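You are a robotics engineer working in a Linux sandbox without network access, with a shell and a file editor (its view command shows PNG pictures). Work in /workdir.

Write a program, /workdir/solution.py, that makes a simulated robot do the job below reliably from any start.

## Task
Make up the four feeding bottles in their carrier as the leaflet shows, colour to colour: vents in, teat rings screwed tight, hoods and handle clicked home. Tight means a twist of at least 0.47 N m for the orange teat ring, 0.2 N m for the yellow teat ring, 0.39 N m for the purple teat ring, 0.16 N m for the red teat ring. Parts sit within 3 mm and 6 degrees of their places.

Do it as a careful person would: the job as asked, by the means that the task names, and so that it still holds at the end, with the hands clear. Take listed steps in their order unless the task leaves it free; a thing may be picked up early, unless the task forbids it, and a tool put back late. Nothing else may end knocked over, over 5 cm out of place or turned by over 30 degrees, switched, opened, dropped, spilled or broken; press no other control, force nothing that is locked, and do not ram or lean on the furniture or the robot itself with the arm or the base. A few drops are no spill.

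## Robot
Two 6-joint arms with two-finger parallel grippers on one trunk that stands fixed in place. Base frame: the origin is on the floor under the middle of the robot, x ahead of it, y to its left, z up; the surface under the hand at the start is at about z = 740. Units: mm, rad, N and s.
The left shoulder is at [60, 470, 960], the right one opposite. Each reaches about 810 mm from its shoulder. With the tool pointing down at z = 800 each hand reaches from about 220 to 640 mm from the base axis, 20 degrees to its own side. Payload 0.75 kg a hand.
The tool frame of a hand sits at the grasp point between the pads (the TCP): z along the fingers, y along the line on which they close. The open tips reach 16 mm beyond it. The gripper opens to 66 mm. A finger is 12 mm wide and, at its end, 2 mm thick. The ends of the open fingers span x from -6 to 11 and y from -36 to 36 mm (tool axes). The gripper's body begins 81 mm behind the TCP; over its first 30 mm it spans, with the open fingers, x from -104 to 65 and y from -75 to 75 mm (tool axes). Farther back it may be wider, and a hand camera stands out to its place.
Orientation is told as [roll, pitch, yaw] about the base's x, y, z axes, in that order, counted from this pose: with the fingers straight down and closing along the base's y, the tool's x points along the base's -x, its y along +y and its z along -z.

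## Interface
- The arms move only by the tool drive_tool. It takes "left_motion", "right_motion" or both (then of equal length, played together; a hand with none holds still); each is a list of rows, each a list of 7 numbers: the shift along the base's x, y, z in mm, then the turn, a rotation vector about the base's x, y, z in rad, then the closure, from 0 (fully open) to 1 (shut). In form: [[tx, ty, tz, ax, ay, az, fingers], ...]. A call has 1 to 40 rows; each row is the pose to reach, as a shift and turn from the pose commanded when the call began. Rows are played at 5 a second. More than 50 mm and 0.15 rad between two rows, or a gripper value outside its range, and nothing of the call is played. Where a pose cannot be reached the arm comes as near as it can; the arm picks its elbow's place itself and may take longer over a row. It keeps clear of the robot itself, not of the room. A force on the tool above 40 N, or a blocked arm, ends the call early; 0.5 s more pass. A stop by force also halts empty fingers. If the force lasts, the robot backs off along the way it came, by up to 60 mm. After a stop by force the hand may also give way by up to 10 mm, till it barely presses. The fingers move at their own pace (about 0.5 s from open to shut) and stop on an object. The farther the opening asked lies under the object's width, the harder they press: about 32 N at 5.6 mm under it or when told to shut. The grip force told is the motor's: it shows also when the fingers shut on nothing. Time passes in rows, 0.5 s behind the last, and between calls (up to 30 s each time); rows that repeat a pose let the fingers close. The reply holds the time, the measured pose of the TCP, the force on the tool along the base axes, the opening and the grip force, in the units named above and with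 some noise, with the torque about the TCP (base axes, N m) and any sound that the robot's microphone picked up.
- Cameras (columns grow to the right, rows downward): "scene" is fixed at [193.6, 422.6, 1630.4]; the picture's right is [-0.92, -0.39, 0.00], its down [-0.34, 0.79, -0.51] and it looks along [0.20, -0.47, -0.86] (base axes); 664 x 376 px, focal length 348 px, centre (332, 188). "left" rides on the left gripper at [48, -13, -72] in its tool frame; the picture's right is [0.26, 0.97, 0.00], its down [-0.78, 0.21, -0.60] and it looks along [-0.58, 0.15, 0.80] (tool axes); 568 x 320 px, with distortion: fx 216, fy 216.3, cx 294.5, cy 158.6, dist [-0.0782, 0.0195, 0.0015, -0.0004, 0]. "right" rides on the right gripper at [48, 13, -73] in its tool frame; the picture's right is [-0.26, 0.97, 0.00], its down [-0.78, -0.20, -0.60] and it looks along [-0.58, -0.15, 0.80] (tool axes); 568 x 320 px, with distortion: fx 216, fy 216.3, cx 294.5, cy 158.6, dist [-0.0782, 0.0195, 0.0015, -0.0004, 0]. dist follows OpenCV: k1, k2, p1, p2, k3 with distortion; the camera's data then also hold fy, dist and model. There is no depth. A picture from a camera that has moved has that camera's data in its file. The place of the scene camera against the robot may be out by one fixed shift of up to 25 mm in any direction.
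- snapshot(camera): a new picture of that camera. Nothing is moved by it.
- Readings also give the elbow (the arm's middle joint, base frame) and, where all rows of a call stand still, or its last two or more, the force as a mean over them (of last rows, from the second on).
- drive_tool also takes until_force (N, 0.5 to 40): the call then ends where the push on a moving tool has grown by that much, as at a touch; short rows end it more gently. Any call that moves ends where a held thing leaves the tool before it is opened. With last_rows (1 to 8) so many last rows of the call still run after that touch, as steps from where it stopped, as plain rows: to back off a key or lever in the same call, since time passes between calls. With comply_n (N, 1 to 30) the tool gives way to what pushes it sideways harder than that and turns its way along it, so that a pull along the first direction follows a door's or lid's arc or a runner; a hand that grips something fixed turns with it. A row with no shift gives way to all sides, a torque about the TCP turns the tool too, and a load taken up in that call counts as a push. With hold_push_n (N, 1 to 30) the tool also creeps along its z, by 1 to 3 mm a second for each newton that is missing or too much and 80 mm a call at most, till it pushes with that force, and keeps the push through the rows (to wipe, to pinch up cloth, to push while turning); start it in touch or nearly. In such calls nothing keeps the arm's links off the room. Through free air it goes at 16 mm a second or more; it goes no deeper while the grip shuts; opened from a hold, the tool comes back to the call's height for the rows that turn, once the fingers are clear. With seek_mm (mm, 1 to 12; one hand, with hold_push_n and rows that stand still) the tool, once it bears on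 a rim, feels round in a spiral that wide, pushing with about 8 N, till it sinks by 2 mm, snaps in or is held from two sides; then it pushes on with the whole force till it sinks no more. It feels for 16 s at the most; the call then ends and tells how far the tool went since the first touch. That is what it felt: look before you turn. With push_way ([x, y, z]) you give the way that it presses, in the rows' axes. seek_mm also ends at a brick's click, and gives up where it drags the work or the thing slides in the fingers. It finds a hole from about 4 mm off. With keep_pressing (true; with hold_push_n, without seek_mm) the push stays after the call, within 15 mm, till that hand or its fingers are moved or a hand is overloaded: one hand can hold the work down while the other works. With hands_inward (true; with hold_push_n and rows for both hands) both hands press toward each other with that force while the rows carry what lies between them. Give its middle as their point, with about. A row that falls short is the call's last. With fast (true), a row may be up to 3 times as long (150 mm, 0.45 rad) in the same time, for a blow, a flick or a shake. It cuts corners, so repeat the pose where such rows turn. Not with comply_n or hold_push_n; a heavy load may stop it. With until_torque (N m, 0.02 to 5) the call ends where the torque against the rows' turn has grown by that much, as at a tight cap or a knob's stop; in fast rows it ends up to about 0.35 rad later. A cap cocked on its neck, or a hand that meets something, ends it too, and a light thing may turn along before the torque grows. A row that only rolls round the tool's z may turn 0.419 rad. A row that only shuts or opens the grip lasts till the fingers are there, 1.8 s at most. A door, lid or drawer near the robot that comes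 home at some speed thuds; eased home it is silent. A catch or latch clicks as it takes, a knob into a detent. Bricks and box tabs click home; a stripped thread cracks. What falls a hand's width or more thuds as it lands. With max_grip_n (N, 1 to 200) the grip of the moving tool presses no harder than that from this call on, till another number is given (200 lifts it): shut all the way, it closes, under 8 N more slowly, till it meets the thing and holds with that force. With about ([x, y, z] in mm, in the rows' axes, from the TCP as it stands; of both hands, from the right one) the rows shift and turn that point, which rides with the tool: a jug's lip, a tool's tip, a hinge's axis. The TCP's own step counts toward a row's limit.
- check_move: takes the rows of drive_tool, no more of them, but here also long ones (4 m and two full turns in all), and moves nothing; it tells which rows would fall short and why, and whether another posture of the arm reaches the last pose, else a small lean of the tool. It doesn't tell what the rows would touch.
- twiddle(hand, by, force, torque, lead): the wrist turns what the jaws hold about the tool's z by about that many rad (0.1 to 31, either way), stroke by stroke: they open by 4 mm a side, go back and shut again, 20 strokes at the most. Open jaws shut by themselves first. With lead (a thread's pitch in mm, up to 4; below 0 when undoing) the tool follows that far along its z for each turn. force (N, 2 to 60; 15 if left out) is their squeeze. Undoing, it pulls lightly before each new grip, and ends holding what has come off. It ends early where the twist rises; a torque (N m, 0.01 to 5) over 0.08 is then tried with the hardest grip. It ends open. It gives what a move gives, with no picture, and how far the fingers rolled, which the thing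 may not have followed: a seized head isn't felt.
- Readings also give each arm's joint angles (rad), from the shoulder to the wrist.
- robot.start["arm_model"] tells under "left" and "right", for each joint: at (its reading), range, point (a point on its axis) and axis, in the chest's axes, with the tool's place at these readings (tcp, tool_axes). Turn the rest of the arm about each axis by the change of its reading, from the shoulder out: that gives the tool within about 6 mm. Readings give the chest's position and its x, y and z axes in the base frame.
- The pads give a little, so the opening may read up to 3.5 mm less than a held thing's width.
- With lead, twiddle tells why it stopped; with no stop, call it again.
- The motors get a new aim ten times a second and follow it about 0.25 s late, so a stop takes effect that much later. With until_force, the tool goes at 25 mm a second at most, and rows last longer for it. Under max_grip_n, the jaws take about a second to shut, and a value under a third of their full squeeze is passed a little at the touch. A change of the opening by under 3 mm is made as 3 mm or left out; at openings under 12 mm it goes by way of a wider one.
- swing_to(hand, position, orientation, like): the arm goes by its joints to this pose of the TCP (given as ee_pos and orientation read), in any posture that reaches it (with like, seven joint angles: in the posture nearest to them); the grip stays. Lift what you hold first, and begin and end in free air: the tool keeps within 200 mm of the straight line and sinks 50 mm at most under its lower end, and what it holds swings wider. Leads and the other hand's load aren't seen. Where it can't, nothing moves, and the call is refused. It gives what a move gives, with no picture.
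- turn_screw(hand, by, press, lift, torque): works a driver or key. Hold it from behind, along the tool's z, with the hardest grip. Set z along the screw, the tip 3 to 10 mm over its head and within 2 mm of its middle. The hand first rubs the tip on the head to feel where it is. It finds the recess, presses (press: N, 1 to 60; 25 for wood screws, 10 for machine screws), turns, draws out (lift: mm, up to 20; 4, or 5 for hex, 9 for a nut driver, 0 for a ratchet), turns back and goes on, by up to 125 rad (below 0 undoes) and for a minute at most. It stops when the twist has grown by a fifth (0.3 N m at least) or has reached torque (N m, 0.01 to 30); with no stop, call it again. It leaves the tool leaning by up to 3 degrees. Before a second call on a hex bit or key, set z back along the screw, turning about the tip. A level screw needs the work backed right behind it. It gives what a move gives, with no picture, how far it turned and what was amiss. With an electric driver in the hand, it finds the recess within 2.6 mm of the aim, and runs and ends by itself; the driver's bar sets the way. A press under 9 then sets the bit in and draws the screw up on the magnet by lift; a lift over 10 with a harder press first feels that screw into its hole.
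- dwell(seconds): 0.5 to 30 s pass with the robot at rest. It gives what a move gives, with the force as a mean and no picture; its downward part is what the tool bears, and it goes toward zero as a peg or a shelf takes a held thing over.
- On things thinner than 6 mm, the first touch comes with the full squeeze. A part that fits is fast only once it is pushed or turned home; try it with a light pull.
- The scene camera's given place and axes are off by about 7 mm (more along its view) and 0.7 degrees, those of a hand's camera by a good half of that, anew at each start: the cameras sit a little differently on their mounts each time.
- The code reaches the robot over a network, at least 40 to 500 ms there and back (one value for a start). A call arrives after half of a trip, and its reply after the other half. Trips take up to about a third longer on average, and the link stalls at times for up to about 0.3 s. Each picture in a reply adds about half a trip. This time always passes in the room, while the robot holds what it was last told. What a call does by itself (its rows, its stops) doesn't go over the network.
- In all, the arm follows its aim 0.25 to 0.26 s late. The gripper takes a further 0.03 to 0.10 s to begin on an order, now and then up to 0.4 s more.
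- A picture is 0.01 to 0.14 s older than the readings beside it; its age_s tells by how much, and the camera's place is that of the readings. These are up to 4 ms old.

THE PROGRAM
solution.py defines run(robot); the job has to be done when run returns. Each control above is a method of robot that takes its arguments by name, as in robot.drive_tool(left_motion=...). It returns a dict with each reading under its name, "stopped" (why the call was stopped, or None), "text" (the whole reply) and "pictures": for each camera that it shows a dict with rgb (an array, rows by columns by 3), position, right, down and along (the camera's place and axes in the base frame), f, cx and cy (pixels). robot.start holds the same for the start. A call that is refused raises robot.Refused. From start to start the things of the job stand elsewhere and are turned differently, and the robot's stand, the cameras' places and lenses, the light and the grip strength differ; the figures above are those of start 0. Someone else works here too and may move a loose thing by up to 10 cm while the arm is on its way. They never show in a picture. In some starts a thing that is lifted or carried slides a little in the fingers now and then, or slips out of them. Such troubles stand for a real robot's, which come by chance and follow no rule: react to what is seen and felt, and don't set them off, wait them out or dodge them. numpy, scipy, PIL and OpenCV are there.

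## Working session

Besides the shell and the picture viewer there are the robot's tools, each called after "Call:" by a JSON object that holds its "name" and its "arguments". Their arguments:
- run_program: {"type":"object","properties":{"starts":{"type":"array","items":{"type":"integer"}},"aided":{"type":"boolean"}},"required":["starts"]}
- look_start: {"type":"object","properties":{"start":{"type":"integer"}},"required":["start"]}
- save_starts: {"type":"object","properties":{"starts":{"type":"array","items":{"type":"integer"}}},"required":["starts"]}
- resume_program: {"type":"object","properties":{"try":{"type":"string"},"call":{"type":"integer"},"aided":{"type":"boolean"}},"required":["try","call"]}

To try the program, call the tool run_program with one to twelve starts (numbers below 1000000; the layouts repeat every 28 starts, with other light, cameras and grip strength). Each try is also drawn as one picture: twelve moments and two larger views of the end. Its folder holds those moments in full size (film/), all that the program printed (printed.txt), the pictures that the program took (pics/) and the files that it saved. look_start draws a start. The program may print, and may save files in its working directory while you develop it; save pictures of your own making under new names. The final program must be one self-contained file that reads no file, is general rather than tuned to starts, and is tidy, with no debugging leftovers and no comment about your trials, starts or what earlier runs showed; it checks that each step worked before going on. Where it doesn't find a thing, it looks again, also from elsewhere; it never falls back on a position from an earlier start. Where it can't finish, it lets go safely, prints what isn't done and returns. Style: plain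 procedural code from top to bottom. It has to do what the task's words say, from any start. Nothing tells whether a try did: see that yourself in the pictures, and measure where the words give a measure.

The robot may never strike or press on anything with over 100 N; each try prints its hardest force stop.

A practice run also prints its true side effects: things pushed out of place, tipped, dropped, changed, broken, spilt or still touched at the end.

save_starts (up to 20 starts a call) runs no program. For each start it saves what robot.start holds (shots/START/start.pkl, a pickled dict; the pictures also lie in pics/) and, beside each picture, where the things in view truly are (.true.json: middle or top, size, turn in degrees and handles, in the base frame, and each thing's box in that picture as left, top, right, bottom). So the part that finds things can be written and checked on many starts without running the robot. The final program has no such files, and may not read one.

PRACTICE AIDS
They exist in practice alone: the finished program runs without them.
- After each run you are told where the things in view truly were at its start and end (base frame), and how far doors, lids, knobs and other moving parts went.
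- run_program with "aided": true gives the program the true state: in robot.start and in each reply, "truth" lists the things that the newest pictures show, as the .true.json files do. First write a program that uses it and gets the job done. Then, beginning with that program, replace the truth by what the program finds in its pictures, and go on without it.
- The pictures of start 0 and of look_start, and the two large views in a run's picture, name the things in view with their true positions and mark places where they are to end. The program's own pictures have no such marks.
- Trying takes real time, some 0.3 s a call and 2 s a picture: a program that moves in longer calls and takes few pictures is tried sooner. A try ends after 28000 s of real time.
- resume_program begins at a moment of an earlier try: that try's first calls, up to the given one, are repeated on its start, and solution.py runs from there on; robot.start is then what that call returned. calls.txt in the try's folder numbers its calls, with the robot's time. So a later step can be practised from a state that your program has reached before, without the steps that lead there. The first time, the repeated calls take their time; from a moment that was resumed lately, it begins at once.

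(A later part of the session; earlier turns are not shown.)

```bash
cd /workdir/dev; cat p5_plan.py p6_motion.py
```

```text
# ---------------------------------------------------------------- room to move

# Balls (x, y, z, radius) in the tool's axes; a finger's y counts from its pad.
FINGER = np.array([(0, 1.2, 14.5, 2), (6.5, 1.2, 14.5, 2), (-1.5, 2.5, 8, 3), (7, 2.5, 8, 3), (-2.5, 4.5, 0, 4.8), (7, 4.5, 0, 4.8),
                   (-4.5, 7.5, -10, 7), (8, 7.5, -10, 7), (-7, 11, -22, 9), (10, 11, -22, 9), (-11, 15, -36, 11), (13, 15, -36, 11),
                   (-13, 16, -52, 13), (14, 16, -52, 13)])
PALM = np.array([(x, y, -87, 20) for x in (-8, 8) for y in range(-60, 61, 24)]
                + [(x, y, z, 17) for x, z in ((-96.5, -110.8), (-78.3, -119.2)) for y in (-10, 10)]
                + [(-52, 0, -120, 16), (-18, 0, -118, 27), (5, 0, -120, 27), (0, 0, -155, 38), (0, 0, -185, 46)])
LENS = np.array([(53, 15, -81, 15), (35, 10, -87, 10)])
# Balls along the forearm: the share of the way from the wrist to the elbow, and the radius.
FOREARM = np.array([(0, 50), (0.13, 46), (0.27, 42), (0.42, 37), (0.56, 35), (0.71, 35), (0.85, 35), (1, 35)])
LEVERS = np.array([450, 450, 400, 150, 200, 110])
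AZIMUTHS = np.radians(np.arange(0, 360, 5))
BACK = 60.0


def solids_of(some):
    rows = [np.zeros((0, 9))]
    for thing in some:
        T = where(thing)
        rows.append(np.c_[apply(T, thing['bulk'][:, :3]), thing['bulk'][:, 3:6] @ T[:3, :3].T, thing['bulk'][:, 6:]])
    return np.concatenate(rows)


def lining(thing, pose):
    """Balls that line a thing and its riders at a pose."""
    balls = []
    for row in solids_of(family(thing)):
        axes, r = swing(UP, row[3:6]), min(row[6], 8.0)
        around = [heading(a) * (row[6] - r) for a in np.arange(0, 6.28, 0.785 if row[6] > 10 else 7)]
        along = np.linspace(-1, 1, 2 + int(row[7] / 12)) * max(row[7] - 0.7 * r, 0)
        X = np.array([row[:3] + axes @ (out + UP * z) for out in around for z in along])
        balls.append(np.c_[apply(pose @ inverse(where(thing)), X), np.full(len(X), r)])
    return np.concatenate(balls)


def load_balls(hand):
    """The balls of what a hand holds, in the tool's axes."""
    return lining(held_by(hand), held_by(hand)['pose']) if held_by(hand) else np.zeros((0, 4))


def arm_balls(hand, q, opening, load=np.zeros((0, 4))):
    """The balls of the fingers, the hand, its load and the forearm for a list of postures."""
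    fingers = FINGER + np.broadcast_to(opening, len(q))[:, None, None] * np.array([0, 0.5, 0, 0])
    rigid = np.concatenate([PALM, LENS * (1, np.sign(S[hand]['mount'][1, 3]), 1, 1), load])
    balls = np.concatenate([fingers, fingers * (1, -1, 1, 1), np.broadcast_to(rigid, (len(q), *rigid.shape))], 1)
    T = true_tool(hand, q)
    balls[..., :3] = balls[..., :3] @ T[:, :3, :3].transpose(0, 2, 1) + T[:, None, :3, 3]
    error = S[hand]['error']
    elbow, wrist = (apply(foot_error(hand, error), X)[:, None] for X in links(hand, q + error[:6] * CRAD)[:2])
    forearm = wrist + FOREARM[:, :1] * (elbow - wrist)
    return np.concatenate([balls, np.concatenate([forearm, np.tile(FOREARM[:, 1:], (len(q), 1, 1))], 2)], 1)


def arm_solids(hand, more=None):
    """The room that an arm takes up now and, with some to spare, in more postures."""
    balls = arm_balls(hand, S[hand]['q'][None], S[hand]['opening'])[0]
    if more is not None:
        balls = np.concatenate([balls, *arm_balls(hand, np.array(more), OPEN) + (0, 0, 0, 25)])
    return np.c_[balls[:, :3], np.tile((0, 0, 1, 0, 0), (len(balls), 1)), balls[:, 3]]


def solids_but(*some):
    """The room that all other things take up; the tall handle, which may lean, is given more."""
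    apart = [t for thing in some if thing for t in family(thing)]
    return np.concatenate([solids_of([t]) + np.r_[np.zeros(8), 8 * (t['kind'] == 'handle')] for t in S['things'] if not among(t, apart)]
                          + [np.zeros((0, 9))])


def gaps(balls, solids):
    """The gap between each ball and the nearest solid."""
    X, r, gap = balls[:, :3], balls[:, 3], np.full(len(balls), 30.0)
    reach = np.hypot(solids[:, 6], solids[:, 7]) + solids[:, 8] + 30
    for row, size in zip(solids, reach):
        near = np.nonzero(np.abs(X[:, 1] - row[1]) < size + r)[0]
        near = near[np.abs(X[near] - row[:3]).max(1) < size + r[near]]
        if len(near):
            d = X[near] - row[:3]
            along = d @ row[3:6]
            a, b = np.sqrt(np.maximum((d * d).sum(1) - along ** 2, 0)) - row[6], np.abs(along) - row[7]
            distance = np.hypot(np.maximum(a, 0), np.maximum(b, 0)) + np.minimum(np.maximum(a, b), 0) - row[8] - r[near]
            gap[near] = np.minimum(gap[near], distance)
    return gap


def clearance(hand, q, opening, solids, load=np.zeros((0, 4))):
    """For each posture: the least gap to the solids, the table, the leaflet, what may lie beside the work, and the robot's plate."""
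    balls = arm_balls(hand, q, opening, load).reshape(-1, 4)
    X = balls[:, :3]
    if 'desk' in S:
        x, y, z = apply(inverse(S['desk']), X).T
        sides = apply(inverse(S['desk']), [t['pose'][:3, 3] for t in S['things'] if t['on'] is None] + [tool(hand)[:3, 3]])[:, 1]
        beside = np.minimum(max(480, sides.max() + 140) - y, y - min(-480, sides.min() - 140))
        room = np.minimum.reduce([X[:, 2] - floor_under(X), 0.85 * (170 + 0.6 * z - x), np.maximum.reduce([beside, z - 110, -200 - x])])
    else:
        room = X[:, 2] - TRAY - 200
    room = np.minimum(room, np.maximum(X[:, 0] - 212, X[:, 2] - 828))
    return np.minimum(room - balls[:, 3], gaps(balls, solids)).reshape(len(q), -1).min(1)


def strain(q):
    """How awkward a posture is; infinite where it leaves no room for corrections."""
    _, shoulder, elbow, forearm, wrist, roll = np.moveaxis(q, -1, 0)
    good = (shoulder < 1.15) & (elbow > 0.55) & (elbow < 2.85) & (np.abs(forearm) < 2.6) & (np.abs(roll) < 2.8)
    good &= (wrist > -1.7) & (wrist < 2.08) & (np.abs(wrist) > 0.25)
    return np.where(good, 2 * ramp(elbow, 0.9, 0.5) + ramp(np.abs(wrist), 0.6, 0.2) + 0.15 * forearm ** 2 + 0.05 * roll ** 2, np.inf)


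def postures(hand, lines):
    """For lines of tool poses: the joint angles along each on the better side of the wrist, and the strain."""
    q = np.array([joints_for(hand, lines, side) for side in (1, -1)])
    cost = np.where(np.abs(q - q[:, :, :1]).max((2, 3)) < 0.9, strain(q).max(2), np.inf)
    return q[cost.argmin(0), np.arange(len(lines))], cost.min(0)


def backed(T, by):
    return shifted(T, -by * T[..., :3, 2])


def lift_for(thing, pose, berth=None):
    """How far a thing at this pose has to rise to be free of what it stands in; the long handle also of what stands around it."""
    if pose[2, 2] < 0.9:
        return 45.0
    rows, berth = solids_but(thing), berth or (45 if thing['kind'] == 'handle' else 3)
    around = (np.abs(rows[:, 5]) > 0.9) & (np.linalg.norm(rows[:, :2] - pose[:2, 3], axis=1) < rows[:, 6] + berth)
    return max([25.0, *(rows[around, 2] + rows[around, 7] - pose[2, 3] + 12)])


def rate(hand, thing, pose, tools, wide, width):
    """The cost of taking or leaving a thing at a pose, for each tool pose (in its axes), and the postures of its lines."""
    T, lift = pose @ tools, lift_for(thing, pose)
    lines = np.stack([backed(T, BACK * k / 3) for k in range(4)] + [shifted(T, UP * lift * k / 3) for k in (1, 2, 3)], 1)
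    q, cost = postures(hand, lines)
    wide, width = np.broadcast_to(wide, len(T)), np.broadcast_to(width, len(T))
    actual = thing['on'], thing['pose']
    thing['on'], thing['pose'] = None, pose
    without = solids_but(thing)
    with_it = np.concatenate([without, solids_of(family(thing))])
    thing['on'], thing['pose'] = actual
    gap = np.full(len(T), 30.0)
    for k in range(7):
        good = np.nonzero(np.isfinite(cost) & (gap > -3))[0]
        if len(good):
            here = clearance(hand, q[good, k], wide[good] if k < 4 else width[good], with_it if k < 4 else without)
            gap[good] = np.minimum(gap[good], here)
    return np.where(gap > -3, cost + 8 * np.exp(-np.maximum(gap, 0) / 3) + 20 * ramp(gap, 0.5, -3), np.inf), q


def legs(a, b):
    """Postures from a to b, such that no other joint moves while the wrist passes its straight position."""
    if a[4] * b[4] > 0:
        return [b]
    middle = a + (b - a) * a[4] / (a[4] - b[4])
    return [np.r_[middle[:4], np.copysign(0.25, q[4]), middle[5]] for q in (a, b)] + [b]


def route(hand, goal):
    """Postures through which the arm gets to the goal without touching anything; None if there are none."""
    start, held, random = S[hand]['q'], held_by(hand), S['random']
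    solids, load = np.concatenate([solids_but(held), arm_solids(OTHER[hand])]), load_balls(hand)
    opening = S[hand]['opening'] if held else max(S[hand]['opening'], OPEN * (1 - S[hand]['closure']))
    ends = np.array([start, goal])
    given = clearance(hand, ends, opening, solids, load) - 1.5
    axis = held['pose'][:3, 2] if held else UP
    level = min(true_tool(hand, ends)[:, 2, :3] @ axis) - 0.45 if held and held['kind'] == 'bottle' else -2
    nodes = [start, goal]
    for q in ends:
        T = true_tool(hand, q)
        inward = unit((S[hand]['shoulder'] - T[:3, 3]) * (1, 1, 0))
        for rise, back in ((50, 0), (100, 0), (170, 0), (15, 80), (80, 50), (170, 80), (260, 120)):
            nodes.append(joints_for(hand, shifted(T, UP * rise + inward * back), q[4]))
    nodes += [joints_for(hand, grasp_pose(S[hand]['shoulder'] + 330 * heading(S[hand]['sign'] * q[0]) + UP * 130, S[hand]['sign'] * q[0], 0.3), 1)
              for q in ends]
    if level > 0:
        # With the forearm about level, the wrist can swing an upright bottle from one side to the other.
        nodes += [np.array([q[0], lean, 1.85 - lean, side, bend, -side])
                  for q, lean, side, bend in product(ends, (0.75, 0.3), (1.57, -1.57), (-1.3, -0.3, 0.3, 1.3))]
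    nodes = nodes[:2] + [q for q in nodes[2:] if np.isfinite(strain(q)) and true_tool(hand, q)[2, :3] @ axis >= level]

    def least_gap(a, b):
        """The least gap on the way from a to b, but for those that are given near the ends."""
        stops = [a] + legs(a, b)
        q = np.concatenate([np.linspace(a, b, 2 + int(norm((b - a) * LEVERS) / 18)) for a, b in zip(stops, stops[1:])])
        if (true_tool(hand, q)[:, 2, :3] @ axis < level).any():
            return -np.inf
        gap = clearance(hand, q, opening, solids, load)
        return gap[gap < (given + 0.2 * np.linalg.norm((q[:, None] - ends) * LEVERS, axis=2)).min(1)].min(initial=np.inf)

    def scattered(n):
        """Postures somewhere above the straight way, with a bottle held upright, and others near those known."""
        noise = random.normal(0, 0.4, (2, n, 6)) * random.uniform(0.2, 1, (2, n, 1)) * (0.5, 0.5, 0.7, 1.5, 1, 2)
        q = start + random.random((n, 1)) * (goal - start) + noise[0]
        T = shifted(true_tool(hand, q), UP * random.uniform(0, 200, (n, 1)))
        if level > 0:
            T[:, :3, :3] = [swing(R @ axis, UP) @ R for R in T[:, :3, :3]]
        q = random.permutation(np.r_[joints_for(hand, T, q[:, 4]), np.array(nodes)[random.integers(len(nodes), size=n)] + noise[1]])
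        return q[np.isfinite(strain(q)) & (true_tool(hand, q)[:, 2, :3] @ axis >= level)]

    known = {}
    for margin, extra in ((20, 0), (18, 20), (10, 10), (10, 30), (4, 0), (4, 50)):
        more = scattered(10 + 4 * extra)
        nodes += list(more[clearance(hand, more, opening, solids, load) > margin][:extra])
        wrists = np.array(nodes)[:, 4]
        lengths = np.linalg.norm((np.array(nodes)[:, None] - nodes) * LEVERS, axis=2) + 60 + 200 * (np.outer(wrists, wrists) < 0)
        for (a, b), gap in known.items():
            if gap < margin:
                lengths[a, b] = lengths[b, a] = np.inf
        for _ in range(150):
            distance, before = dijkstra(lengths, indices=1, return_predecessors=True)
            if not np.isfinite(distance[0]):
                break
            path = [0]
            while path[-1] != 1:
                path.append(before[path[-1]])
            for a, b in zip(path, path[1:]):
                if (a, b) not in known:
                    known[a, b] = least_gap(nodes[a], nodes[b])
                if known[a, b] < margin:
                    lengths[a, b] = lengths[b, a] = np.inf
                    break
            else:
                return [q for a, b in zip(path, path[1:]) for q in legs(nodes[a], nodes[b])]
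    return None


def tool_axes(azimuth, tilt, flip=0):
    """The fingers close level; they point down and, by tilt, toward the azimuth. The camera is behind unless flipped."""
    return rot_z(azimuth) @ rot_y(-np.asarray(tilt)) @ DOWN_TOOL @ rot_z(np.pi * np.asarray(flip))


def grasp_pose(point, azimuth, tilt):
    return frame(point, tool_axes(azimuth, tilt))


def viewpoint(hand, target, distance, direction, others=None):
    """A posture from which the camera has the target in the open part of its picture, about along the direction."""
    azimuth, tilt, flip = (a.ravel() for a in np.meshgrid(AZIMUTHS[::3], np.radians(np.arange(-30, 81, 10)), (0, 1)))
    R, mount = tool_axes(azimuth, tilt, flip), S[hand]['mount']
    ray = mount[:3, :3] @ unit((0, -0.36, 1))
    solids = np.concatenate([solids_but(held_by(hand)), arm_solids(OTHER[hand], others)])
    for scale in (1, 1.25, 1.55):
        q, cost = postures(hand, frame(target - R @ (mount[:3, 3] + scale * distance * ray), R)[:, None])
        q = q[:, 0]
        cost = cost + 6 * np.arccos(np.clip(R @ ray @ unit(direction), -1, 1)) + 0.3 * np.abs(q - S[hand]['q']).sum(1)
        order = np.argsort(cost)[:min(60, np.isfinite(cost).sum())]
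        free = order[clearance(hand, q[order], OPEN, solids, load_balls(hand)) > 25] if len(order) else order
        if len(free):
            return q[free[0]]
    return None


# ---------------------------------------------------------------- moving

STIFFNESS = np.array([43.0, 250.0, 230.0, 40.0, 40.0, 10.0])


def sag(hand, q):
    """How far gravity pulls each joint from its command."""
    upper, fore = np.sin(q[1] + S[hand]['bend']), np.sin(q[1] + q[2])
    out, side, _ = rot_z(-S[hand]['sign'] * q[0]) @ forward(hand, q)[:3, 2]
    return np.array([0, 17.5 * upper + 9.3 * fore + 5.1 * out, 10.4 * fore + 3 * out, 12 * side * fore * S[hand]['sign'], 5 * out, 0]) / 1000


def slack(hand, q):
    """How far friction lets each joint stand behind its command."""
    return np.array([0.0062, 0.004 + 0.44 * abs(sag(hand, q)[1]), 0.0092, 0.0033, 0.003, 0.0048])


def give(hand, q, force):
    """The lead of the command at which the tool presses with a force."""
    here = forward(hand, q)[:3, 3]
    return np.array([(forward(hand, q + step)[:3, 3] - here) @ force for step in np.eye(6) * 1e-3]) / STIFFNESS


def between(A, B, share):
    return nudged(A, twist(A, B) * share)


def track(hand, waypoints, step):
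    """Joint readings, one set for each row, that lead the true tool along straight lines through the waypoints."""
    A, path = tool(hand), [S[hand]['q']]
    for B in waypoints:
        d = twist(A, B)
        n = int(max(1, np.ceil(norm(d[:3]) / step), np.ceil(norm(d[3:]) * CRAD / 0.12)))
        for k in range(1, n + 1):
            path.append(joints_for(hand, between(A, B, k / n), path[-1][4]))
        A = B
    return path[1:]


def aims_for(hand, path):
    """The commands that make the joints follow a path: each leads its joint by the slack."""
    q, aims = S[hand]['q'], []
    lag = np.clip(S[hand]['lag'], -1.6 * slack(hand, q), 1.6 * slack(hand, q))
    for target in path:
        way = np.where(np.abs(target - q) > 0.0012, np.sign(target - q), 0)
        near = np.abs(target - S[hand]['q']) < 0.012
        lag = np.where(way != 0, way * np.maximum(0.9 * slack(hand, target), way * lag * near), lag)
        q = np.where(way != 0, target, q)
        aims.append(q + lag - sag(hand, q))
    return aims


def command(hand):
    arm = S[hand]
    return arm['q'] + arm['lag'] - sag(hand, arm['q'])


def paced(hand, aims):
    """The aims with as many put between them as the rows' limits ask for."""
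    rows = [command(hand)]
    for aim in aims:
        start, n = rows[-1], 1
        while True:
            steps = start + np.linspace(0, 1, n + 1)[:, None] * (aim - start)
            poses = forward(hand, steps)
            d = np.array([twist(A, B) for A, B in zip(poses, poses[1:])])
            only_rolls = np.abs(aim - start)[:5].max() < 1e-6
            if np.linalg.norm(d[:, :3], axis=1).max() < 48 and np.linalg.norm(d[:, 3:], axis=1).max() < (40 if only_rolls else 14.5):
                break
            n += 1
        rows.extend(steps[1:])
    return rows[1:]


def order(control, hand, aim, /, **arguments):
    """Sends a call that leaves a hand's joints commanded to an aim. Tells whether it ran to its end."""
    commands = {OTHER[hand]: command(OTHER[hand]), hand: aim}
    try:
        reply = take_readings(getattr(S['robot'], control)(**arguments))
    except S['robot'].Refused:
        return False
    S['snapped'] |= any(sound in reply['text'].partition('heard:')[2] for sound in ('snap', 'click'))
    done = not reply['stopped'] and 'out of reach' not in reply['text']
    for h in HANDS:
        holding(h)
        known = h != hand or (done and aim is not None)
        S[h]['lag'] = commands[h] - S[h]['q'] + sag(h, S[h]['q']) if known else np.zeros(6)
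    return done and not bumped()


def bumped():
    return bool(S['reply']['stopped']) or 'leant on' in S['reply']['text']


def drive(hand, aims, **options):
    aims = paced(hand, aims)
    for part in (aims[k:k + 40] for k in range(0, len(aims), 40)):
        now = forward(hand, command(hand))
        rows = [[*map(float, twist(now, forward(hand, q)) * np.repeat([1, CRAD], 3)), S[hand]['closure']] for q in part]
        if not order('drive_tool', hand, part[-1], **{hand + '_motion': rows}, **options):
            return False
    return True


def swing_wrist(hand, q):
    aim = q - sag(hand, q)
    T = forward(hand, aim)
    return order('swing_to', hand, aim, hand=hand, position=T[:3, 3].tolist(), like=np.insert(aim, 2, 0).tolist(),
                 orientation=Rotation.from_matrix(T[:3, :3] @ DOWN_TOOL).as_euler('xyz').tolist())


def follow(hand, path, free=True, **options):
    """Leads the joints through postures. In free air each joint that moved is known to trail by its slack."""
    arm = S[hand]
    last = path[-1] - ([arm['q']] + path)[-2]
    done = drive(hand, aims_for(hand, path + path[-1:]), **options)
    if free and done:
        arm['lag'] += 0.4 * (np.abs(last) > 0.006) * (np.sign(last) * slack(hand, arm['q']) - arm['lag'])
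    return done


def move(hand, *waypoints, step=25.0, **options):
    """Moves the tool on short straight lines."""
    path = track(hand, waypoints, step)
    limits = S[hand]['limits']
    if np.abs(np.diff([S[hand]['q']] + path, axis=0)).max() > 0.7 or norm(twist(tool(hand), waypoints[-1])[:3]) > 240:
        return False
    return follow(hand, [np.clip(q, limits[:, 0] + (0.03, 0.03, 0.25, 0.03, 0.03, 0.03), limits[:, 1] - 0.03) for q in path], **options)


def settle(hand, T, within=0.8, tries=3):
    """Corrects the tool's pose a few times; gives the distance that is left."""
    for _ in range(tries):
        d = twist(tool(hand), T)
        if (norm(d[:3]) < within and norm(d[3:]) < within) or not move(hand, T):
            break
    return norm(twist(tool(hand), T)[:3])


def ease(hand):
    """Takes back a command that has run ahead of a hand which touches something."""
    arm = S[hand]
    limit = slack(hand, arm['q'])
    if (np.abs(arm['lag']) > 2.5 * limit).any():
        drive(hand, [arm['q'] + np.clip(arm['lag'], -limit, limit) - sag(hand, arm['q'])] * 2)


def set_opening(hand, opening):
    """The opening that the fingers take with the next move."""
    S[hand]['closure'] = float(np.clip(1 - opening / OPEN, 0, 1))


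def set_grip(hand, opening, **options):
    set_opening(hand, opening)
    return drive(hand, [command(hand)], **options)


def travel(hand, goal):
    """Takes the arm to a posture on a free way."""
    for _ in range(8):
        path = None if goal is None else route(hand, goal)
        if path is None:
            return False
        start = S[hand]['q']
        while path:
            n = next((k for k, q in enumerate(path) if q[4] * S[hand]['q'][4] < 0), len(path))
            done = follow(hand, [q for q in path[:n] for _ in range(2)][:-1]) if n else swing_wrist(hand, path[0])
            if bumped():
                return False
            if not done or np.abs(S[hand]['q'] - path[max(n - 1, 0)]).max() > 0.15:
                break
            path = path[max(n, 1):]
        else:
            return True
        if norm(S[hand]['q'] - start) < 0.05:
            break
    return False


def lean_on(hand, q, force, rows=3):
    """Presses with a force on what the tool touches in posture q."""
    start = command(hand)
    aim = q - sag(hand, q) + give(hand, q, force)
    return drive(hand, [start + (aim - start) * min(k / rows, 1) for k in range(1, rows + 3)])


def push_home(hand, T, forces):
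    """Presses straight down ever harder with the tool at this pose, until something is heard to snap in."""
    shift = np.zeros(3)
    for force in forces:
        if S['snapped'] or not lean_on(hand, joints_for(hand, shifted(T, shift), S[hand]['q'][4]), -force * UP):
            break
        shift = np.clip(shift + 0.7 * (T - tool(hand))[:3, 3] * (1, 1, 0), -5, 5)
    lean_on(hand, joints_for(hand, T, S[hand]['q'][4]), 0 * UP)
    return S['snapped']


def outward(hand, point):
    d = point - S[hand]['shoulder']
    return np.arctan2(d[1], d[0])


def view_from(hand, target, distance, turn, lean):
    """Looks at a point from a distance, if it can; the sight line leans away from the shoulder and is turned about the vertical."""
    direction = heading(outward(hand, target) + turn) * np.sin(lean) - UP * np.cos(lean)
    return look(hand) if travel(hand, viewpoint(hand, np.asarray(target, float), distance, direction)) else None
```

```bash
cd /workdir/dev; cat p7_survey.py p8_carry.py
```

```text
# ---------------------------------------------------------------- getting to know the table

def begin(robot):
    start = robot.start
    S.clear()
    S.update(robot=robot, things=[], snapped=False, frictions=[0.12], random=np.random.default_rng(0), P=np.diag(np.tile(ARM_SIGMA, 2) ** 2))
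    for hand in HANDS:
        S[hand] = make_arm(start, hand)
        S[hand]['mount'] = inverse(read_pose(start, hand)) @ picture_pose(start['pictures'][hand])
        for spread in (2, 1, 1):
            balanced(hand, start['pictures'][hand]['rgb'], spread)
    take_readings(start)


def middle_of(kinds, otherwise):
    places = [where(t)[:3, 3] for kind in kinds for t in things(kind) if not t['lost']]
    return np.r_[np.mean(places, 0)[:2] if places else otherwise, TRAY + 30]


def missing(kinds):
    return [kind for colour in COLOURS + (None,) for kind in wanted_kinds(colour) if kind in kinds]


def add_tray(side, kinds, views):
    """Lays a tray under its rows of parts, then moves it till the pictures show green inside its rim and none outside."""
    rows = [np.array([where(t)[:3, 3] for t in things(kind)]) for kind in kinds]
    along = np.linalg.svd(np.concatenate([row - row.mean(0) for row in rows]))[2][0]
    R = rot_z(np.arctan2(-along[0] * np.sign(along[1]), abs(along[1])))
    pose = frame((*np.mean([row.mean(0) - R[:, 0] * ROWS[kind] for row, kind in zip(rows, kinds)], 0)[:2], TRAY), R)
    out = np.repeat(rot_z(np.arange(4) * np.pi / 2)[..., 0], 15, 0)
    rim = (out + np.cross(UP, out) * np.tile(np.linspace(-0.85, 0.85, 15), 4)[:, None]) * (110, 140, 0) + 4 * UP
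    for step in (5.0, 2.0, 1.0) if views else ():
        x, y, yaw = step * np.mgrid[-3:4, -3:4, -3:4].reshape(3, -1)
        poses = pose @ frame(np.c_[x, y, 0 * x], rot_z(yaw / 150))
        X = (rim + np.array([-1, 1])[:, None, None, None] * (step + 1.5) * out) @ poses[:, :3, :3].transpose(0, 2, 1) + poses[:, None, :3, 3]
        inside, outside = sum(sample(view['maps'][SHADES.index('green')], pixels(view, X)).sum(-1) for view in views)
        pose = poses[(inside - outside).argmax()]
    return add_thing('tray', side, pose, np.zeros(6))


def survey():
    """Finds the parts, and with them the errors of both arms."""
    groups = {'left': ('bottle', 'vent'), 'right': ('ring', 'hood', 'handle')}
    views = []
    for sweep in range(4):
        for hand in HANDS[::-1]:
            side = S[hand]['shoulder'][1] / abs(S[hand]['shoulder'][1])
            if sweep and not missing(groups[hand] + ('socket',)):
                continue
            wander = np.random.default_rng(sweep).uniform(-1, 1, 3) * (sweep > 0)
            for kinds, y, turn, lean in ((groups[hand], 280, 0.0, 0.4), (groups[hand], 280, 0.8, 0.55), (groups[hand], 280, -0.8, 0.3),
                                         (('carrier',), 20, -0.4, 0.5), (('carrier',), 20, 0.5, 0.8), (groups[hand], 280, 0.2, 0.75)):
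                target = middle_of(kinds, (450, side * y + 20)) + 60 * wander * (1, 1, 0)
                views.append(view_from(hand, target, 360, side * turn + wander[2], lean))
        if not missing(set(RESTS) - {'vent'}):
            break
    else:
        return False
    views = [view for view in views if view]
    trays = [where(add_tray('left', ('bottle',), views)), where(add_tray('right', ('ring', 'hood'), views))]
    across = trays[0][:3, 3] - trays[1][:3, 3]
    S['desk'] = frame((*where(the('carrier'))[:2, 3], TRAY), rot_z(np.arctan2(-across[0], across[1]) + 0.05))
    return True


def nearer_hand(point):
    return min(HANDS, key=lambda hand: norm(S[hand]['shoulder'] - point))


def rest(hand):
    """Takes a hand up and to its own side."""
    shoulder = S[hand]['shoulder']
    inward = -0.35 * np.sign(shoulder[1])
    return travel(hand, joints_for(hand, grasp_pose(shoulder + 290 * heading(inward) + UP * 110, inward, 0.25), 1))


def inspect(thing):
    """Looks at a loose thing from close by and from two sides; it counts as lost if it doesn't look as it should."""
    supports = []
    for turn in (0.8, -0.8, 0.0):
        point = apply(where(thing), UP * thing['bulk'][-1, 2] / 2)
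        hand = nearer_hand(point)
        if held_by(hand):
            hand = OTHER[hand]
        loosen(thing, doubt(thing, 4))
        if view_from(hand, point, 240, turn, 0.4):
            supports.append(thing['support'])
        if len(supports) > 1 and supports[-1] > 0.6:
            return
    thing['lost'] |= max(supports, default=1) < 0.55


def search(found, near):
    """With empty hands, looks round a point and then over the whole table, till found() says that it is enough."""
    sweep = [apply(S['desk'], (x, y, 20)) for x in (-20, 130, -110) for y in (0, 220, -220, 440, -440)]
    for hand in () if found() else HANDS:
        put_down(hand)
    stops = [(near, turn, lean) for turn, lean in ((0, 0.3), (1.0, 0.6), (-1.0, 0.6))]
    stops += [(point, turn, 0.35) for turn in (0, 1.2) for point in sorted(sweep, key=lambda p: norm(p - near))]
    for point, turn, lean in stops:
        if found():
            break
        hand = nearer_hand(point)
        if norm(tool(OTHER[hand])[:3, 3] - point) < 300:
            rest(OTHER[hand])
        if not held_by(hand):
            view_from(hand, np.r_[point[:2], TRAY + 40], 320, turn, lean)
    return found()


# ---------------------------------------------------------------- taking and placing

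# Grips: height on the thing's axis, depth beyond the TCP, width there, opening beforehand, tilts of the hand in degrees.
GRIPS = {'bottle': [(74, 3, 49.6, 66, [88]), (106, 10, 36, 58, range(0, 61, 10)), (70, 4, 49.6, 66, range(0, 61, 15))],
         'capped': [(74, 3, 49.6, 66, [88]), (106, 10, 47, 66, range(0, 61, 10)), (70, 4, 49.6, 66, range(30, 61, 15))],
         'vent': [(73, 8, 35.8, 52, range(0, 101, 10)), (48, 11, 10, 23, [60, 80, 100]), (28, 12, 10, 23, [80, 100])],
         'ring': [(7, 12, 47, 64, range(0, 101, 10))],
         'hood': [(14, 8, 44.5, 60, range(0, 131, 10))],
         'handle': [(187, 8, 16, 40, range(0, 91, 10)), (158, 12, 14, 32, [45, 55, 65]), (146, 12, 14, 32, [35, 45]), (100, 12, 14, 32, [90])]}
TOP_HEAVY = ('vent', 'handle')
# How far over its seat a thing is let go or pressed, and by how much it may stop short of that.
LAST_STEPS = {'bottle': (-0.5, 4.5), 'vent': (9, 9), 'hood': (4, 9), 'handle': (1, 4.5)}
# How far a seated thing may be off: sideways, in degrees, and upward while it is not pressed home.
LEEWAY = {'bottle': (3.5, 4, 0), 'vent': (3.5, 7, 0), 'ring': (3, 5, 0), 'hood': (3, 8, 6), 'handle': (5, 5, 4)}


def grips_of(thing):
    """Rows of: height, depth, width, opening, tilt, flip."""
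    kind = 'capped' if thing['kind'] == 'bottle' and any(t['kind'] == 'ring' for t in riders(thing)) else thing['kind']
    return np.array([(*grip[:4], np.radians(tilt), flip) for grip in GRIPS[kind] for tilt in grip[4] for flip in (0, 1) if tilt or not flip])


def grip_poses(thing):
    """The tool's pose in the thing's axes, for each grip and azimuth."""
    height, depth, _, _, tilt, flip = grips_of(thing).T[..., None]
    R = tool_axes(AZIMUTHS, tilt, flip)
    pad = 0.0 if thing['kind'] == 'ring' else 3.0
    return frame(UP * height[..., None] - pad * R[..., 0] - depth[..., None] * R[..., 2], R)


def grip_costs(hand, thing, pose):
    """The cost of taking or leaving the thing at a pose, for each grip and azimuth."""
    grips, tools = grips_of(thing), grip_poses(thing)
    if norm(pose[:3, 3] - S[hand]['shoulder']) > 900:
        return np.full(tools.shape[:2], np.inf)
    wide, width = (np.repeat(grips[:, k], len(AZIMUTHS)) for k in (3, 2))
    cost = rate(hand, thing, pose, tools.reshape(-1, 4, 4), wide, width)[0].reshape(tools.shape[:2])
    T = pose @ tools
    cost = cost + 0.8 * np.arccos(np.clip(-T[..., 2, 2], -1, 1)) + 12 * np.abs(T[..., 2, 1]) * (pose[2, 2] < 0.9)
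    if thing['kind'] == 'handle':
        cost[(grips[:, :1] > 180) & (np.abs(np.cos(AZIMUTHS)) > 0.01)] = np.inf
    return cost


def leaving_costs(hand, thing, pose):
    """The same for a place where the thing may be turned as suits the arm."""
    cost = grip_costs(hand, thing, pose)
    if thing['kind'] == 'handle':
        return np.minimum(cost, np.roll(cost, len(AZIMUTHS) // 2, 1))
    return np.broadcast_to(cost.min(1, keepdims=True), cost.shape)


def spots_for(thing, lying):
    """Free places on and between the trays where a thing can stand, or lie, while it is gripped anew."""
    if lying and part_on(thing, 'vent') and not part_on(thing, 'ring'):
        return []
    tilt, height = next(rest for rest in RESTS[thing['kind']] if (0 < rest[0] < 3) == lying)
    left, right = where(the('tray', 'left')), where(the('tray', 'right'))
    points = [apply(left, (50, y, 0)) for y in (0, -70, 70)] + [apply(right, (-20, y, 0)) for y in (0, 70, -70)]
    if not lying:
        points += [apply(left, (x, y, 0)) for x in (72, 40, 5) for y in (-100, 100, -33, 33)]
        points += [apply(right, (x, y, 0)) for x in (-62, 20) for y in ROW[::-1]] + [apply(right, (75, y, 0)) for y in (85, -85)]
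        points += [share * apply(left, (x, -140, 0)) + (1 - share) * apply(right, (x, 140, 0)) for share in (0.15, 0.85, 0.3, 0.7, 0.5) for x in (-75, 0)]
    solids, spots = solids_but(thing), []
    for point, yaw in product(points, np.arange(0, 6.28, 0.785 if lying else 7)):
        R = rot_z(yaw) @ rot_y(tilt)
        spot = frame(np.r_[point[:2] - R[:2, 2] * thing['bulk'][-1, 2] / 2, floor_under(point) + height], R)
        if gaps(lining(thing, spot), solids).min() > 6 and norm(twist(where(thing), spot)[:3]) > 30:
            spots.append(spot)
    return spots


def holding(hand):
    """Whether the fingers still have the thing, which may have slid till they caught a narrower part of it."""
    thing, opening = held_by(hand), S[hand]['opening']
    if thing is not None and opening < thing['width'] - 7:
        corners = [(abs(2 * r - opening - 1.5), z) for t in family(thing)
                   for r, z in np.concatenate([part['profile'] for part in t['pieces']]) + (0, (inverse(where(thing)) @ where(t))[2, 3])]
        misfit, height = min([corner for corner in corners if corner[1] > thing['height']], default=(np.inf, 0))
        if misfit < 6 and opening > 10 and S['reply'][hand + '_grip_force'] > 4:
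            put(thing, hand, where(thing) @ frame((thing['height'] - height) * UP), SLID)
            thing.update(height=height, width=opening + 1.5)
        else:
            lose(thing)
    return held_by(hand) is not None


def slid(thing):
    """How far a held thing has moved in the fingers."""
    point = UP * grips_of(thing)[thing['grip'][0], 0]
    return norm(apply(grip_poses(thing)[thing['grip']] @ thing['pose'], point) - point)


def in_the_way(other, lines):
    return clearance(other, S[other]['q'][None], OPEN, arm_solids(OTHER[other], lines))[0] < 5


def approach(hand, goal, lines):
    """Takes an arm to a posture, the other one out of its way and clear of the postures that will follow."""
    if in_the_way(OTHER[hand], lines):
        rest(OTHER[hand])
    return travel(hand, goal) or (not bumped() and rest(OTHER[hand]) and travel(hand, goal))


def watch(hand, point, lines, turn=None):
    """Takes an empty hand to where its camera sees a point, clear of the other arm's postures."""
    Y = apply(inverse(true_camera(hand, S[hand]['q'])), point)
    in_view = norm(Y) < 480 and abs(Y[0]) < 0.5 * Y[2] and -0.55 < Y[1] / Y[2] < -0.27
    if not (held_by(hand) or in_view and turn is None):
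        travel(hand, viewpoint(hand, point, 370, heading(outward(hand, point) + (turn or 0)) * 0.81 - UP * 0.58, lines))


def pick(hand, thing, grip, azimuth):
    """Takes a thing with one of its grips and lifts it free."""
    height, _, width, wide = grips_of(thing)[grip, :4]
    G = grip_poses(thing)[grip, azimuth]
    planned = where(thing)
    lines = rate(hand, thing, planned, G[None], wide, width)[1][0]
    set_opening(hand, wide)
    if not approach(hand, lines[3], lines[[0, 3, 6]]):
        return False
    for back in (BACK, 22):
        loosen(thing, doubt(thing, 3 if back == BACK else 1))
        look(hand)
        if thing['lost'] or norm(twist(planned @ G, where(thing) @ G)[:3]) > 12:
            move(hand, backed(tool(hand), BACK - back))
            return False
        T = backed(where(thing) @ G, 22 * (back == BACK))
        if not move(hand, T, step=20 if back == BACK else 9) or settle(hand, T, 1.0, 2) > 8 or bumped():
            move(hand, backed(where(thing) @ G, BACK))
            return False
    lift, before = lift_for(thing, where(thing)), where(thing)
    ease(hand)
    set_grip(hand, 0, max_grip_n=12 if thing['kind'] == 'hood' else 200)
    if abs(S[hand]['opening'] - width + 1.5) > 5:
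        set_grip(hand, wide)
        move(hand, backed(tool(hand), BACK))
        loosen(thing, doubt(thing, 10))
        look(hand)
        return False
    pose = inverse(tool(hand)) @ before
    point, axis = apply(pose, UP * height), pose[:3, 2]
    R = swing(axis, axis * (1, 0, 1)) @ pose[:3, :3]
    if thing['on'] is not None:
        loosen(root_of(thing), doubt(root_of(thing), 1.5))
    put(thing, hand, tool(hand) @ frame(point * (1, 0, 1) - R[:, 2] * height, R), IN_HAND * 0.6)
    thing.update(grip=(grip, azimuth), height=height, width=width, wide=wide, home=False)
    move(hand, shifted(tool(hand), UP * lift), step=12)
    if holding(hand):
        look(hand)
    return holding(hand)


def let_go(hand, on, pose, sigma):
    thing = held_by(hand)
    set_grip(hand, thing['wide'])
    put(thing, on, pose, sigma)
    move(hand, backed(tool(hand), BACK), step=15)


def ways_to(hand, on, seat):
    """For each turn of the held thing about its axis at a seat: the turn, its cost and the postures of its lines.

    On a free spot, fingers that reach a little below the thing may be the first to touch."""
    thing = held_by(hand)
    turns = frame(R=rot_z(np.array([0, np.pi]) if thing['kind'] == 'handle' else AZIMUTHS))
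    for up in (0,) if on else (0, 5):
        cost, lines = rate(hand, thing, shifted(base_pose(on) @ seat, up * UP), turns @ inverse(thing['pose']), thing['wide'], thing['width'])
        if np.isfinite(cost).any():
            break
    return turns, cost + 4 * up, lines


def hover(hand, on, seat):
    """Brings the held thing over its seat. Gives the tool's pose as a function of the thing's height over the seat."""
    thing = held_by(hand)
    turns, cost, lines = ways_to(hand, on, seat)
    k = (cost + 0.2 * np.abs(lines[:, 0] - S[hand]['q']).sum(1)).argmin()
    if not (np.isfinite(cost[k]) and approach(hand, lines[k, 6], lines[k, [0, 3, 6]]) and holding(hand)):
        return None
    return lambda height: shifted(base_pose(on) @ seat @ turns[k], UP * height) @ inverse(thing['pose']) if held_by(hand) else tool(hand)


def aim_at(hand, aim, height, on, deep=False):
    """Looks with both hands and sets the held thing right at a height over its seat.

    Where the seat lies deep between the bottles, the other hand looks along both lanes between them."""
    thing, other = held_by(hand), OTHER[hand]
    lines = joints_for(hand, np.array([aim(0), backed(aim(0), BACK), aim(height / 2), aim(height + 5)]), S[hand]['q'][4])
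    point = (aim(height + (80 if deep else 13)) @ thing['pose'])[:3, 3]
    lane = (np.arctan2(*where(on)[1::-1, 0]) - outward(other, point)) % (np.pi / 2)
    turns = sorted((lane, lane - np.pi / 2) if deep else (0.6, -0.6),
                   key=lambda turn: abs(heading(outward(other, point) + turn) @ tool(hand)[:3, 1]))
    watch(other, point, lines, turns[0] if deep else None)
    loosen(thing, IN_HAND * 0.7)
    loosen(root_of(on), doubt(root_of(on), 1.5))
    if deep:
        look(other)
        watch(other, point, lines, turns[1])
        turns = [turns[1] / 2]
    for _ in range(3):
        look(hand)
        look(other)
        while thing['support'] < 0.4 and turns and holding(hand) and not held_by(other):
            watch(other, point, lines, turns.pop())
            look(other)
        off = twist(tool(hand), aim(height))
        if root_of(on)['lost'] or not holding(hand) or norm(off[:3]) > 30:
            return False
        settle(hand, aim(height))
        if norm(off[:2]) < 3 and norm(off[3:5]) < 2:
            break
    return holding(hand)


def line_up(hand, aim, height):
    """Friction makes a hand stray as it starts down, so it comes down to a height again and again till the held thing's foot arrives in line.

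    Gives the aim that did so."""
    thing, shift = held_by(hand), np.zeros(3)
    for k in range(8):
        move(hand, shifted(aim(height + 10), shift))
        move(hand, shifted(aim(height), shift), step=6, free=False)
        off = (where(thing) - aim(0) @ thing['pose'])[:3, 3] * (1, 1, 0)
        if not holding(hand) or norm(off) < 1.3 + 0.15 * k:
            break
        shift -= 0.6 * off
    return lambda height: shifted(aim(height), shift)


def lower(hand, aim, height, step=6, short=4.5):
    """Lowers the held thing; tells whether it got there."""
    moved = move(hand, aim(height), step=step, free=False)
    return moved and tool(hand)[2, 3] - aim(height)[2, 3] < short and holding(hand)


def went_in(hand, aim):
    """Looks whether the foot of the held thing is in its seat."""
    thing = held_by(hand)
    loosen(thing, IN_HAND)
    look(hand)
    look(OTHER[hand])
    return holding(hand) and thing['support'] > 0.4 and norm((where(thing) - aim(0) @ thing['pose'])[:2, 3]) < 7


def place(hand, on, seat, click=False):
    """Puts the held thing on a seat, which is given in the axes of the thing that it goes on, or on a free spot."""
    thing = held_by(hand)
    lift, entry = lift_for(thing, base_pose(on) @ seat), lift_for(thing, base_pose(on) @ seat, 3) - 12
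    last, short = LAST_STEPS[thing['kind']] if on else (-0.5, 8)
    deep = on is not None and thing['kind'] == 'handle'
    aim = hover(hand, on, seat)
    if aim is None or deep and not (aim_at(hand, aim, lift, on) and move(hand, aim(entry + 12), step=15) and holding(hand)):
        return False
    S['snapped'] = False
    for _ in range(3):
        if on is None:
            look(hand)
            settle(hand, aim(entry + 6), 1.2, 2)
        elif not aim_at(hand, aim, entry + 7, on, deep):
            break
        if lower(hand, line_up(hand, aim, entry + 4) if deep else aim, max(entry - 9, last)) and lower(hand, aim, last, 10, short):
            settle(hand, aim(last), 1.5, 1)
            if click and holding(hand):
                set_grip(hand, 0, max_grip_n=200)
                thing['home'] = push_home(hand, aim(last - 3), (10, 18, 24, 28))
            if holding(hand) and (thing['home'] or not deep or went_in(hand, aim)):
                pose = aim(0) @ thing['pose']
                if on is None:
                    let_go(hand, None, shifted(pose, (where(thing) - pose)[:3, 3] * (1, 1, 0)), np.zeros(6))
                else:
                    let_go(hand, on, pose, SEATED)
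                loosen(root_of(thing), doubt(root_of(thing), 2))
                return True
        move(hand, shifted(tool(hand), UP * (aim(entry + 10) - tool(hand))[2, 3]), step=12)
        if not holding(hand):
            return False
    if deep and holding(hand):
        move(hand, shifted(tool(hand), UP * (lift - entry)), step=15)
    return False


def best_grip(costs):
    """The cost, hand, grip and azimuth of the cheapest entry."""
    return min(((cost.min(), hand, *np.unravel_index(cost.argmin(), cost.shape)) for hand, cost in costs.items()), key=lambda o: o[0])


def best_detour(thing, first, wanted):
    """The cheapest way by a spot: its cost, the first hand, grip and azimuth, and the spot."""
    best = (np.inf,)
    for lying in (False, True)[thing['kind'] in TOP_HEAVY:]:
        for spot in spots_for(thing, lying):
            if best[0] < (12 if lying else 6):
                break
            there = {hand: leaving_costs(hand, thing, spot) for hand in HANDS}
            onward = best_grip({hand: there[hand] + wanted[hand] for hand in HANDS})[0]
            cost, *how = best_grip({hand: there[hand] + first[hand] for hand in HANDS})
            best = min(best, (cost + min(onward, 40 + 20 * lying) + 3 + 3 * lying, *how, spot), key=lambda o: o[0])
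    return best


def take(thing, wanted):
    """Gets a thing into a hand with a grip for which wanted(hand) tells a finite cost; gives that hand."""
    refused = {hand: np.zeros(grip_poses(thing).shape[:2]) for hand in HANDS}
    unsure = False
    for _ in range(8):
        if thing['on'] in HANDS:
            holding(thing['on'])
        if thing['lost'] and (not search(lambda: not thing['lost'], where(thing)[:3, 3]) or thing['on'] is not None):
            return None
        if thing['on'] is None and (unsure or lies(thing)):
            inspect(thing)
            if thing['lost']:
                continue
        onward = {hand: wanted(hand) for hand in HANDS}
        if thing['on'] in HANDS:
            first = {hand: refused[hand] + np.inf for hand in HANDS}
            first[thing['on']][thing['grip']] = 0
        else:
            first = {hand: grip_costs(hand, thing, where(thing)) + refused[hand] + (np.inf if held_by(hand) else 0) for hand in HANDS}
        plan = (*best_grip({hand: first[hand] + onward[hand] for hand in HANDS}), None)
        if plan[0] > 9 and not (thing['on'] in HANDS and np.isfinite(plan[0])):
            plan = min(plan, best_detour(thing, first, onward), key=lambda o: o[0])
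        if not np.isfinite(plan[0]):
            if unsure or thing['on'] is not None:
                return None
            unsure = True
            continue
        _, hand, grip, azimuth, spot = plan
        if thing['on'] != hand and not pick(hand, thing, grip, azimuth):
            refused[hand][grip, np.arange(azimuth - 2, azimuth + 3) % len(AZIMUTHS)] += 2
        elif spot is None:
            return hand
        elif place(hand, None, spot):
            look(hand)
    return None


def confirm(thing, seat, hand):
    """Looks whether a thing sits on its seat; if not, it counts as loose. One that was heard to snap in has only to be near it."""
    seen = 0
    for k, (viewer, turn) in enumerate(((hand, None), (OTHER[hand], None), (hand, 0.0), (hand, 1.0), (hand, -1.0))):
        if turn is None:
            look(viewer)
        elif not view_from(viewer, apply(where(thing), UP * thing['bulk'][-1, 2]), 220, turn, 0.7):
            continue
        seen += thing['support'] > 0.5
        if seen and k > 0:
            break
    shift, tilt, proud = LEEWAY[thing['kind']]
    top, height = UP * thing['bulk'][-1, 2], thing['pose'][2, 3] - seat[2, 3]
    turn = np.arcsin(min(abs(thing['pose'][:3, 0] @ seat[:3, 1]), 1)) * (thing['kind'] == 'handle')
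    misfit = max(norm((apply(thing['pose'], top) - apply(seat, top))[:2]) / (shift + 1.5), height / (shift + proud), -height / (shift + 3),
                 np.degrees(max(angle(thing['pose'][:3, 2], seat[:3, 2]), turn)) / tilt)
    if misfit < 3 if thing['home'] else seen and misfit < 1:
        pose = frame(seat[:3, 3] + UP * np.clip(height, 0, proud), swing(thing['pose'][:3, 2], seat[:3, 2]) @ thing['pose'][:3, :3])
        put(thing, thing['on'], base_pose(thing['on']) @ pose, standing(0.7))
        thing['home'] |= thing['kind'] in ('bottle', 'vent')
        return True
    put(thing, None, where(thing), UNSEATED)
    thing.update(lost=not seen, home=False)
    return False


def put_down(hand):
    """Stands or lays what a hand holds on a free spot."""
    if not holding(hand):
        return True
    look(hand)
    thing = held_by(hand)
    spots = [(ways_to(hand, None, spot)[1].min() + (8 if lying else 30 * (thing['kind'] in TOP_HEAVY)), spot)
             for lying in (False, True) for spot in spots_for(thing, lying)]
    for cost, spot in sorted(spots, key=lambda o: o[0])[:4]:
        if np.isfinite(cost) and holding(hand) and place(hand, None, spot):
            look(hand)
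    return held_by(hand) is None


def bring(thing, on, seat, click=False):
    """Takes a thing from wherever it is and seats it; where that fails twice, it is gripped anew."""
    if thing['on'] is on and confirm(thing, seat, nearer_hand(where(thing)[:3, 3])):
        return True
    for attempt in range(5):
        if root_of(on)['lost'] and not search(lambda: not root_of(on)['lost'], where(on)[:3, 3]):
            return False
        hand = take(thing, lambda hand: leaving_costs(hand, thing, where(on) @ seat))
        if hand is None:
            return False
        if place(hand, on, seat, click) and confirm(thing, seat, hand):
            return True
        if attempt % 2 and holding(hand) and (thing['kind'] != 'handle' or slid(thing) > 6):
            put_down(hand)
    return False
```

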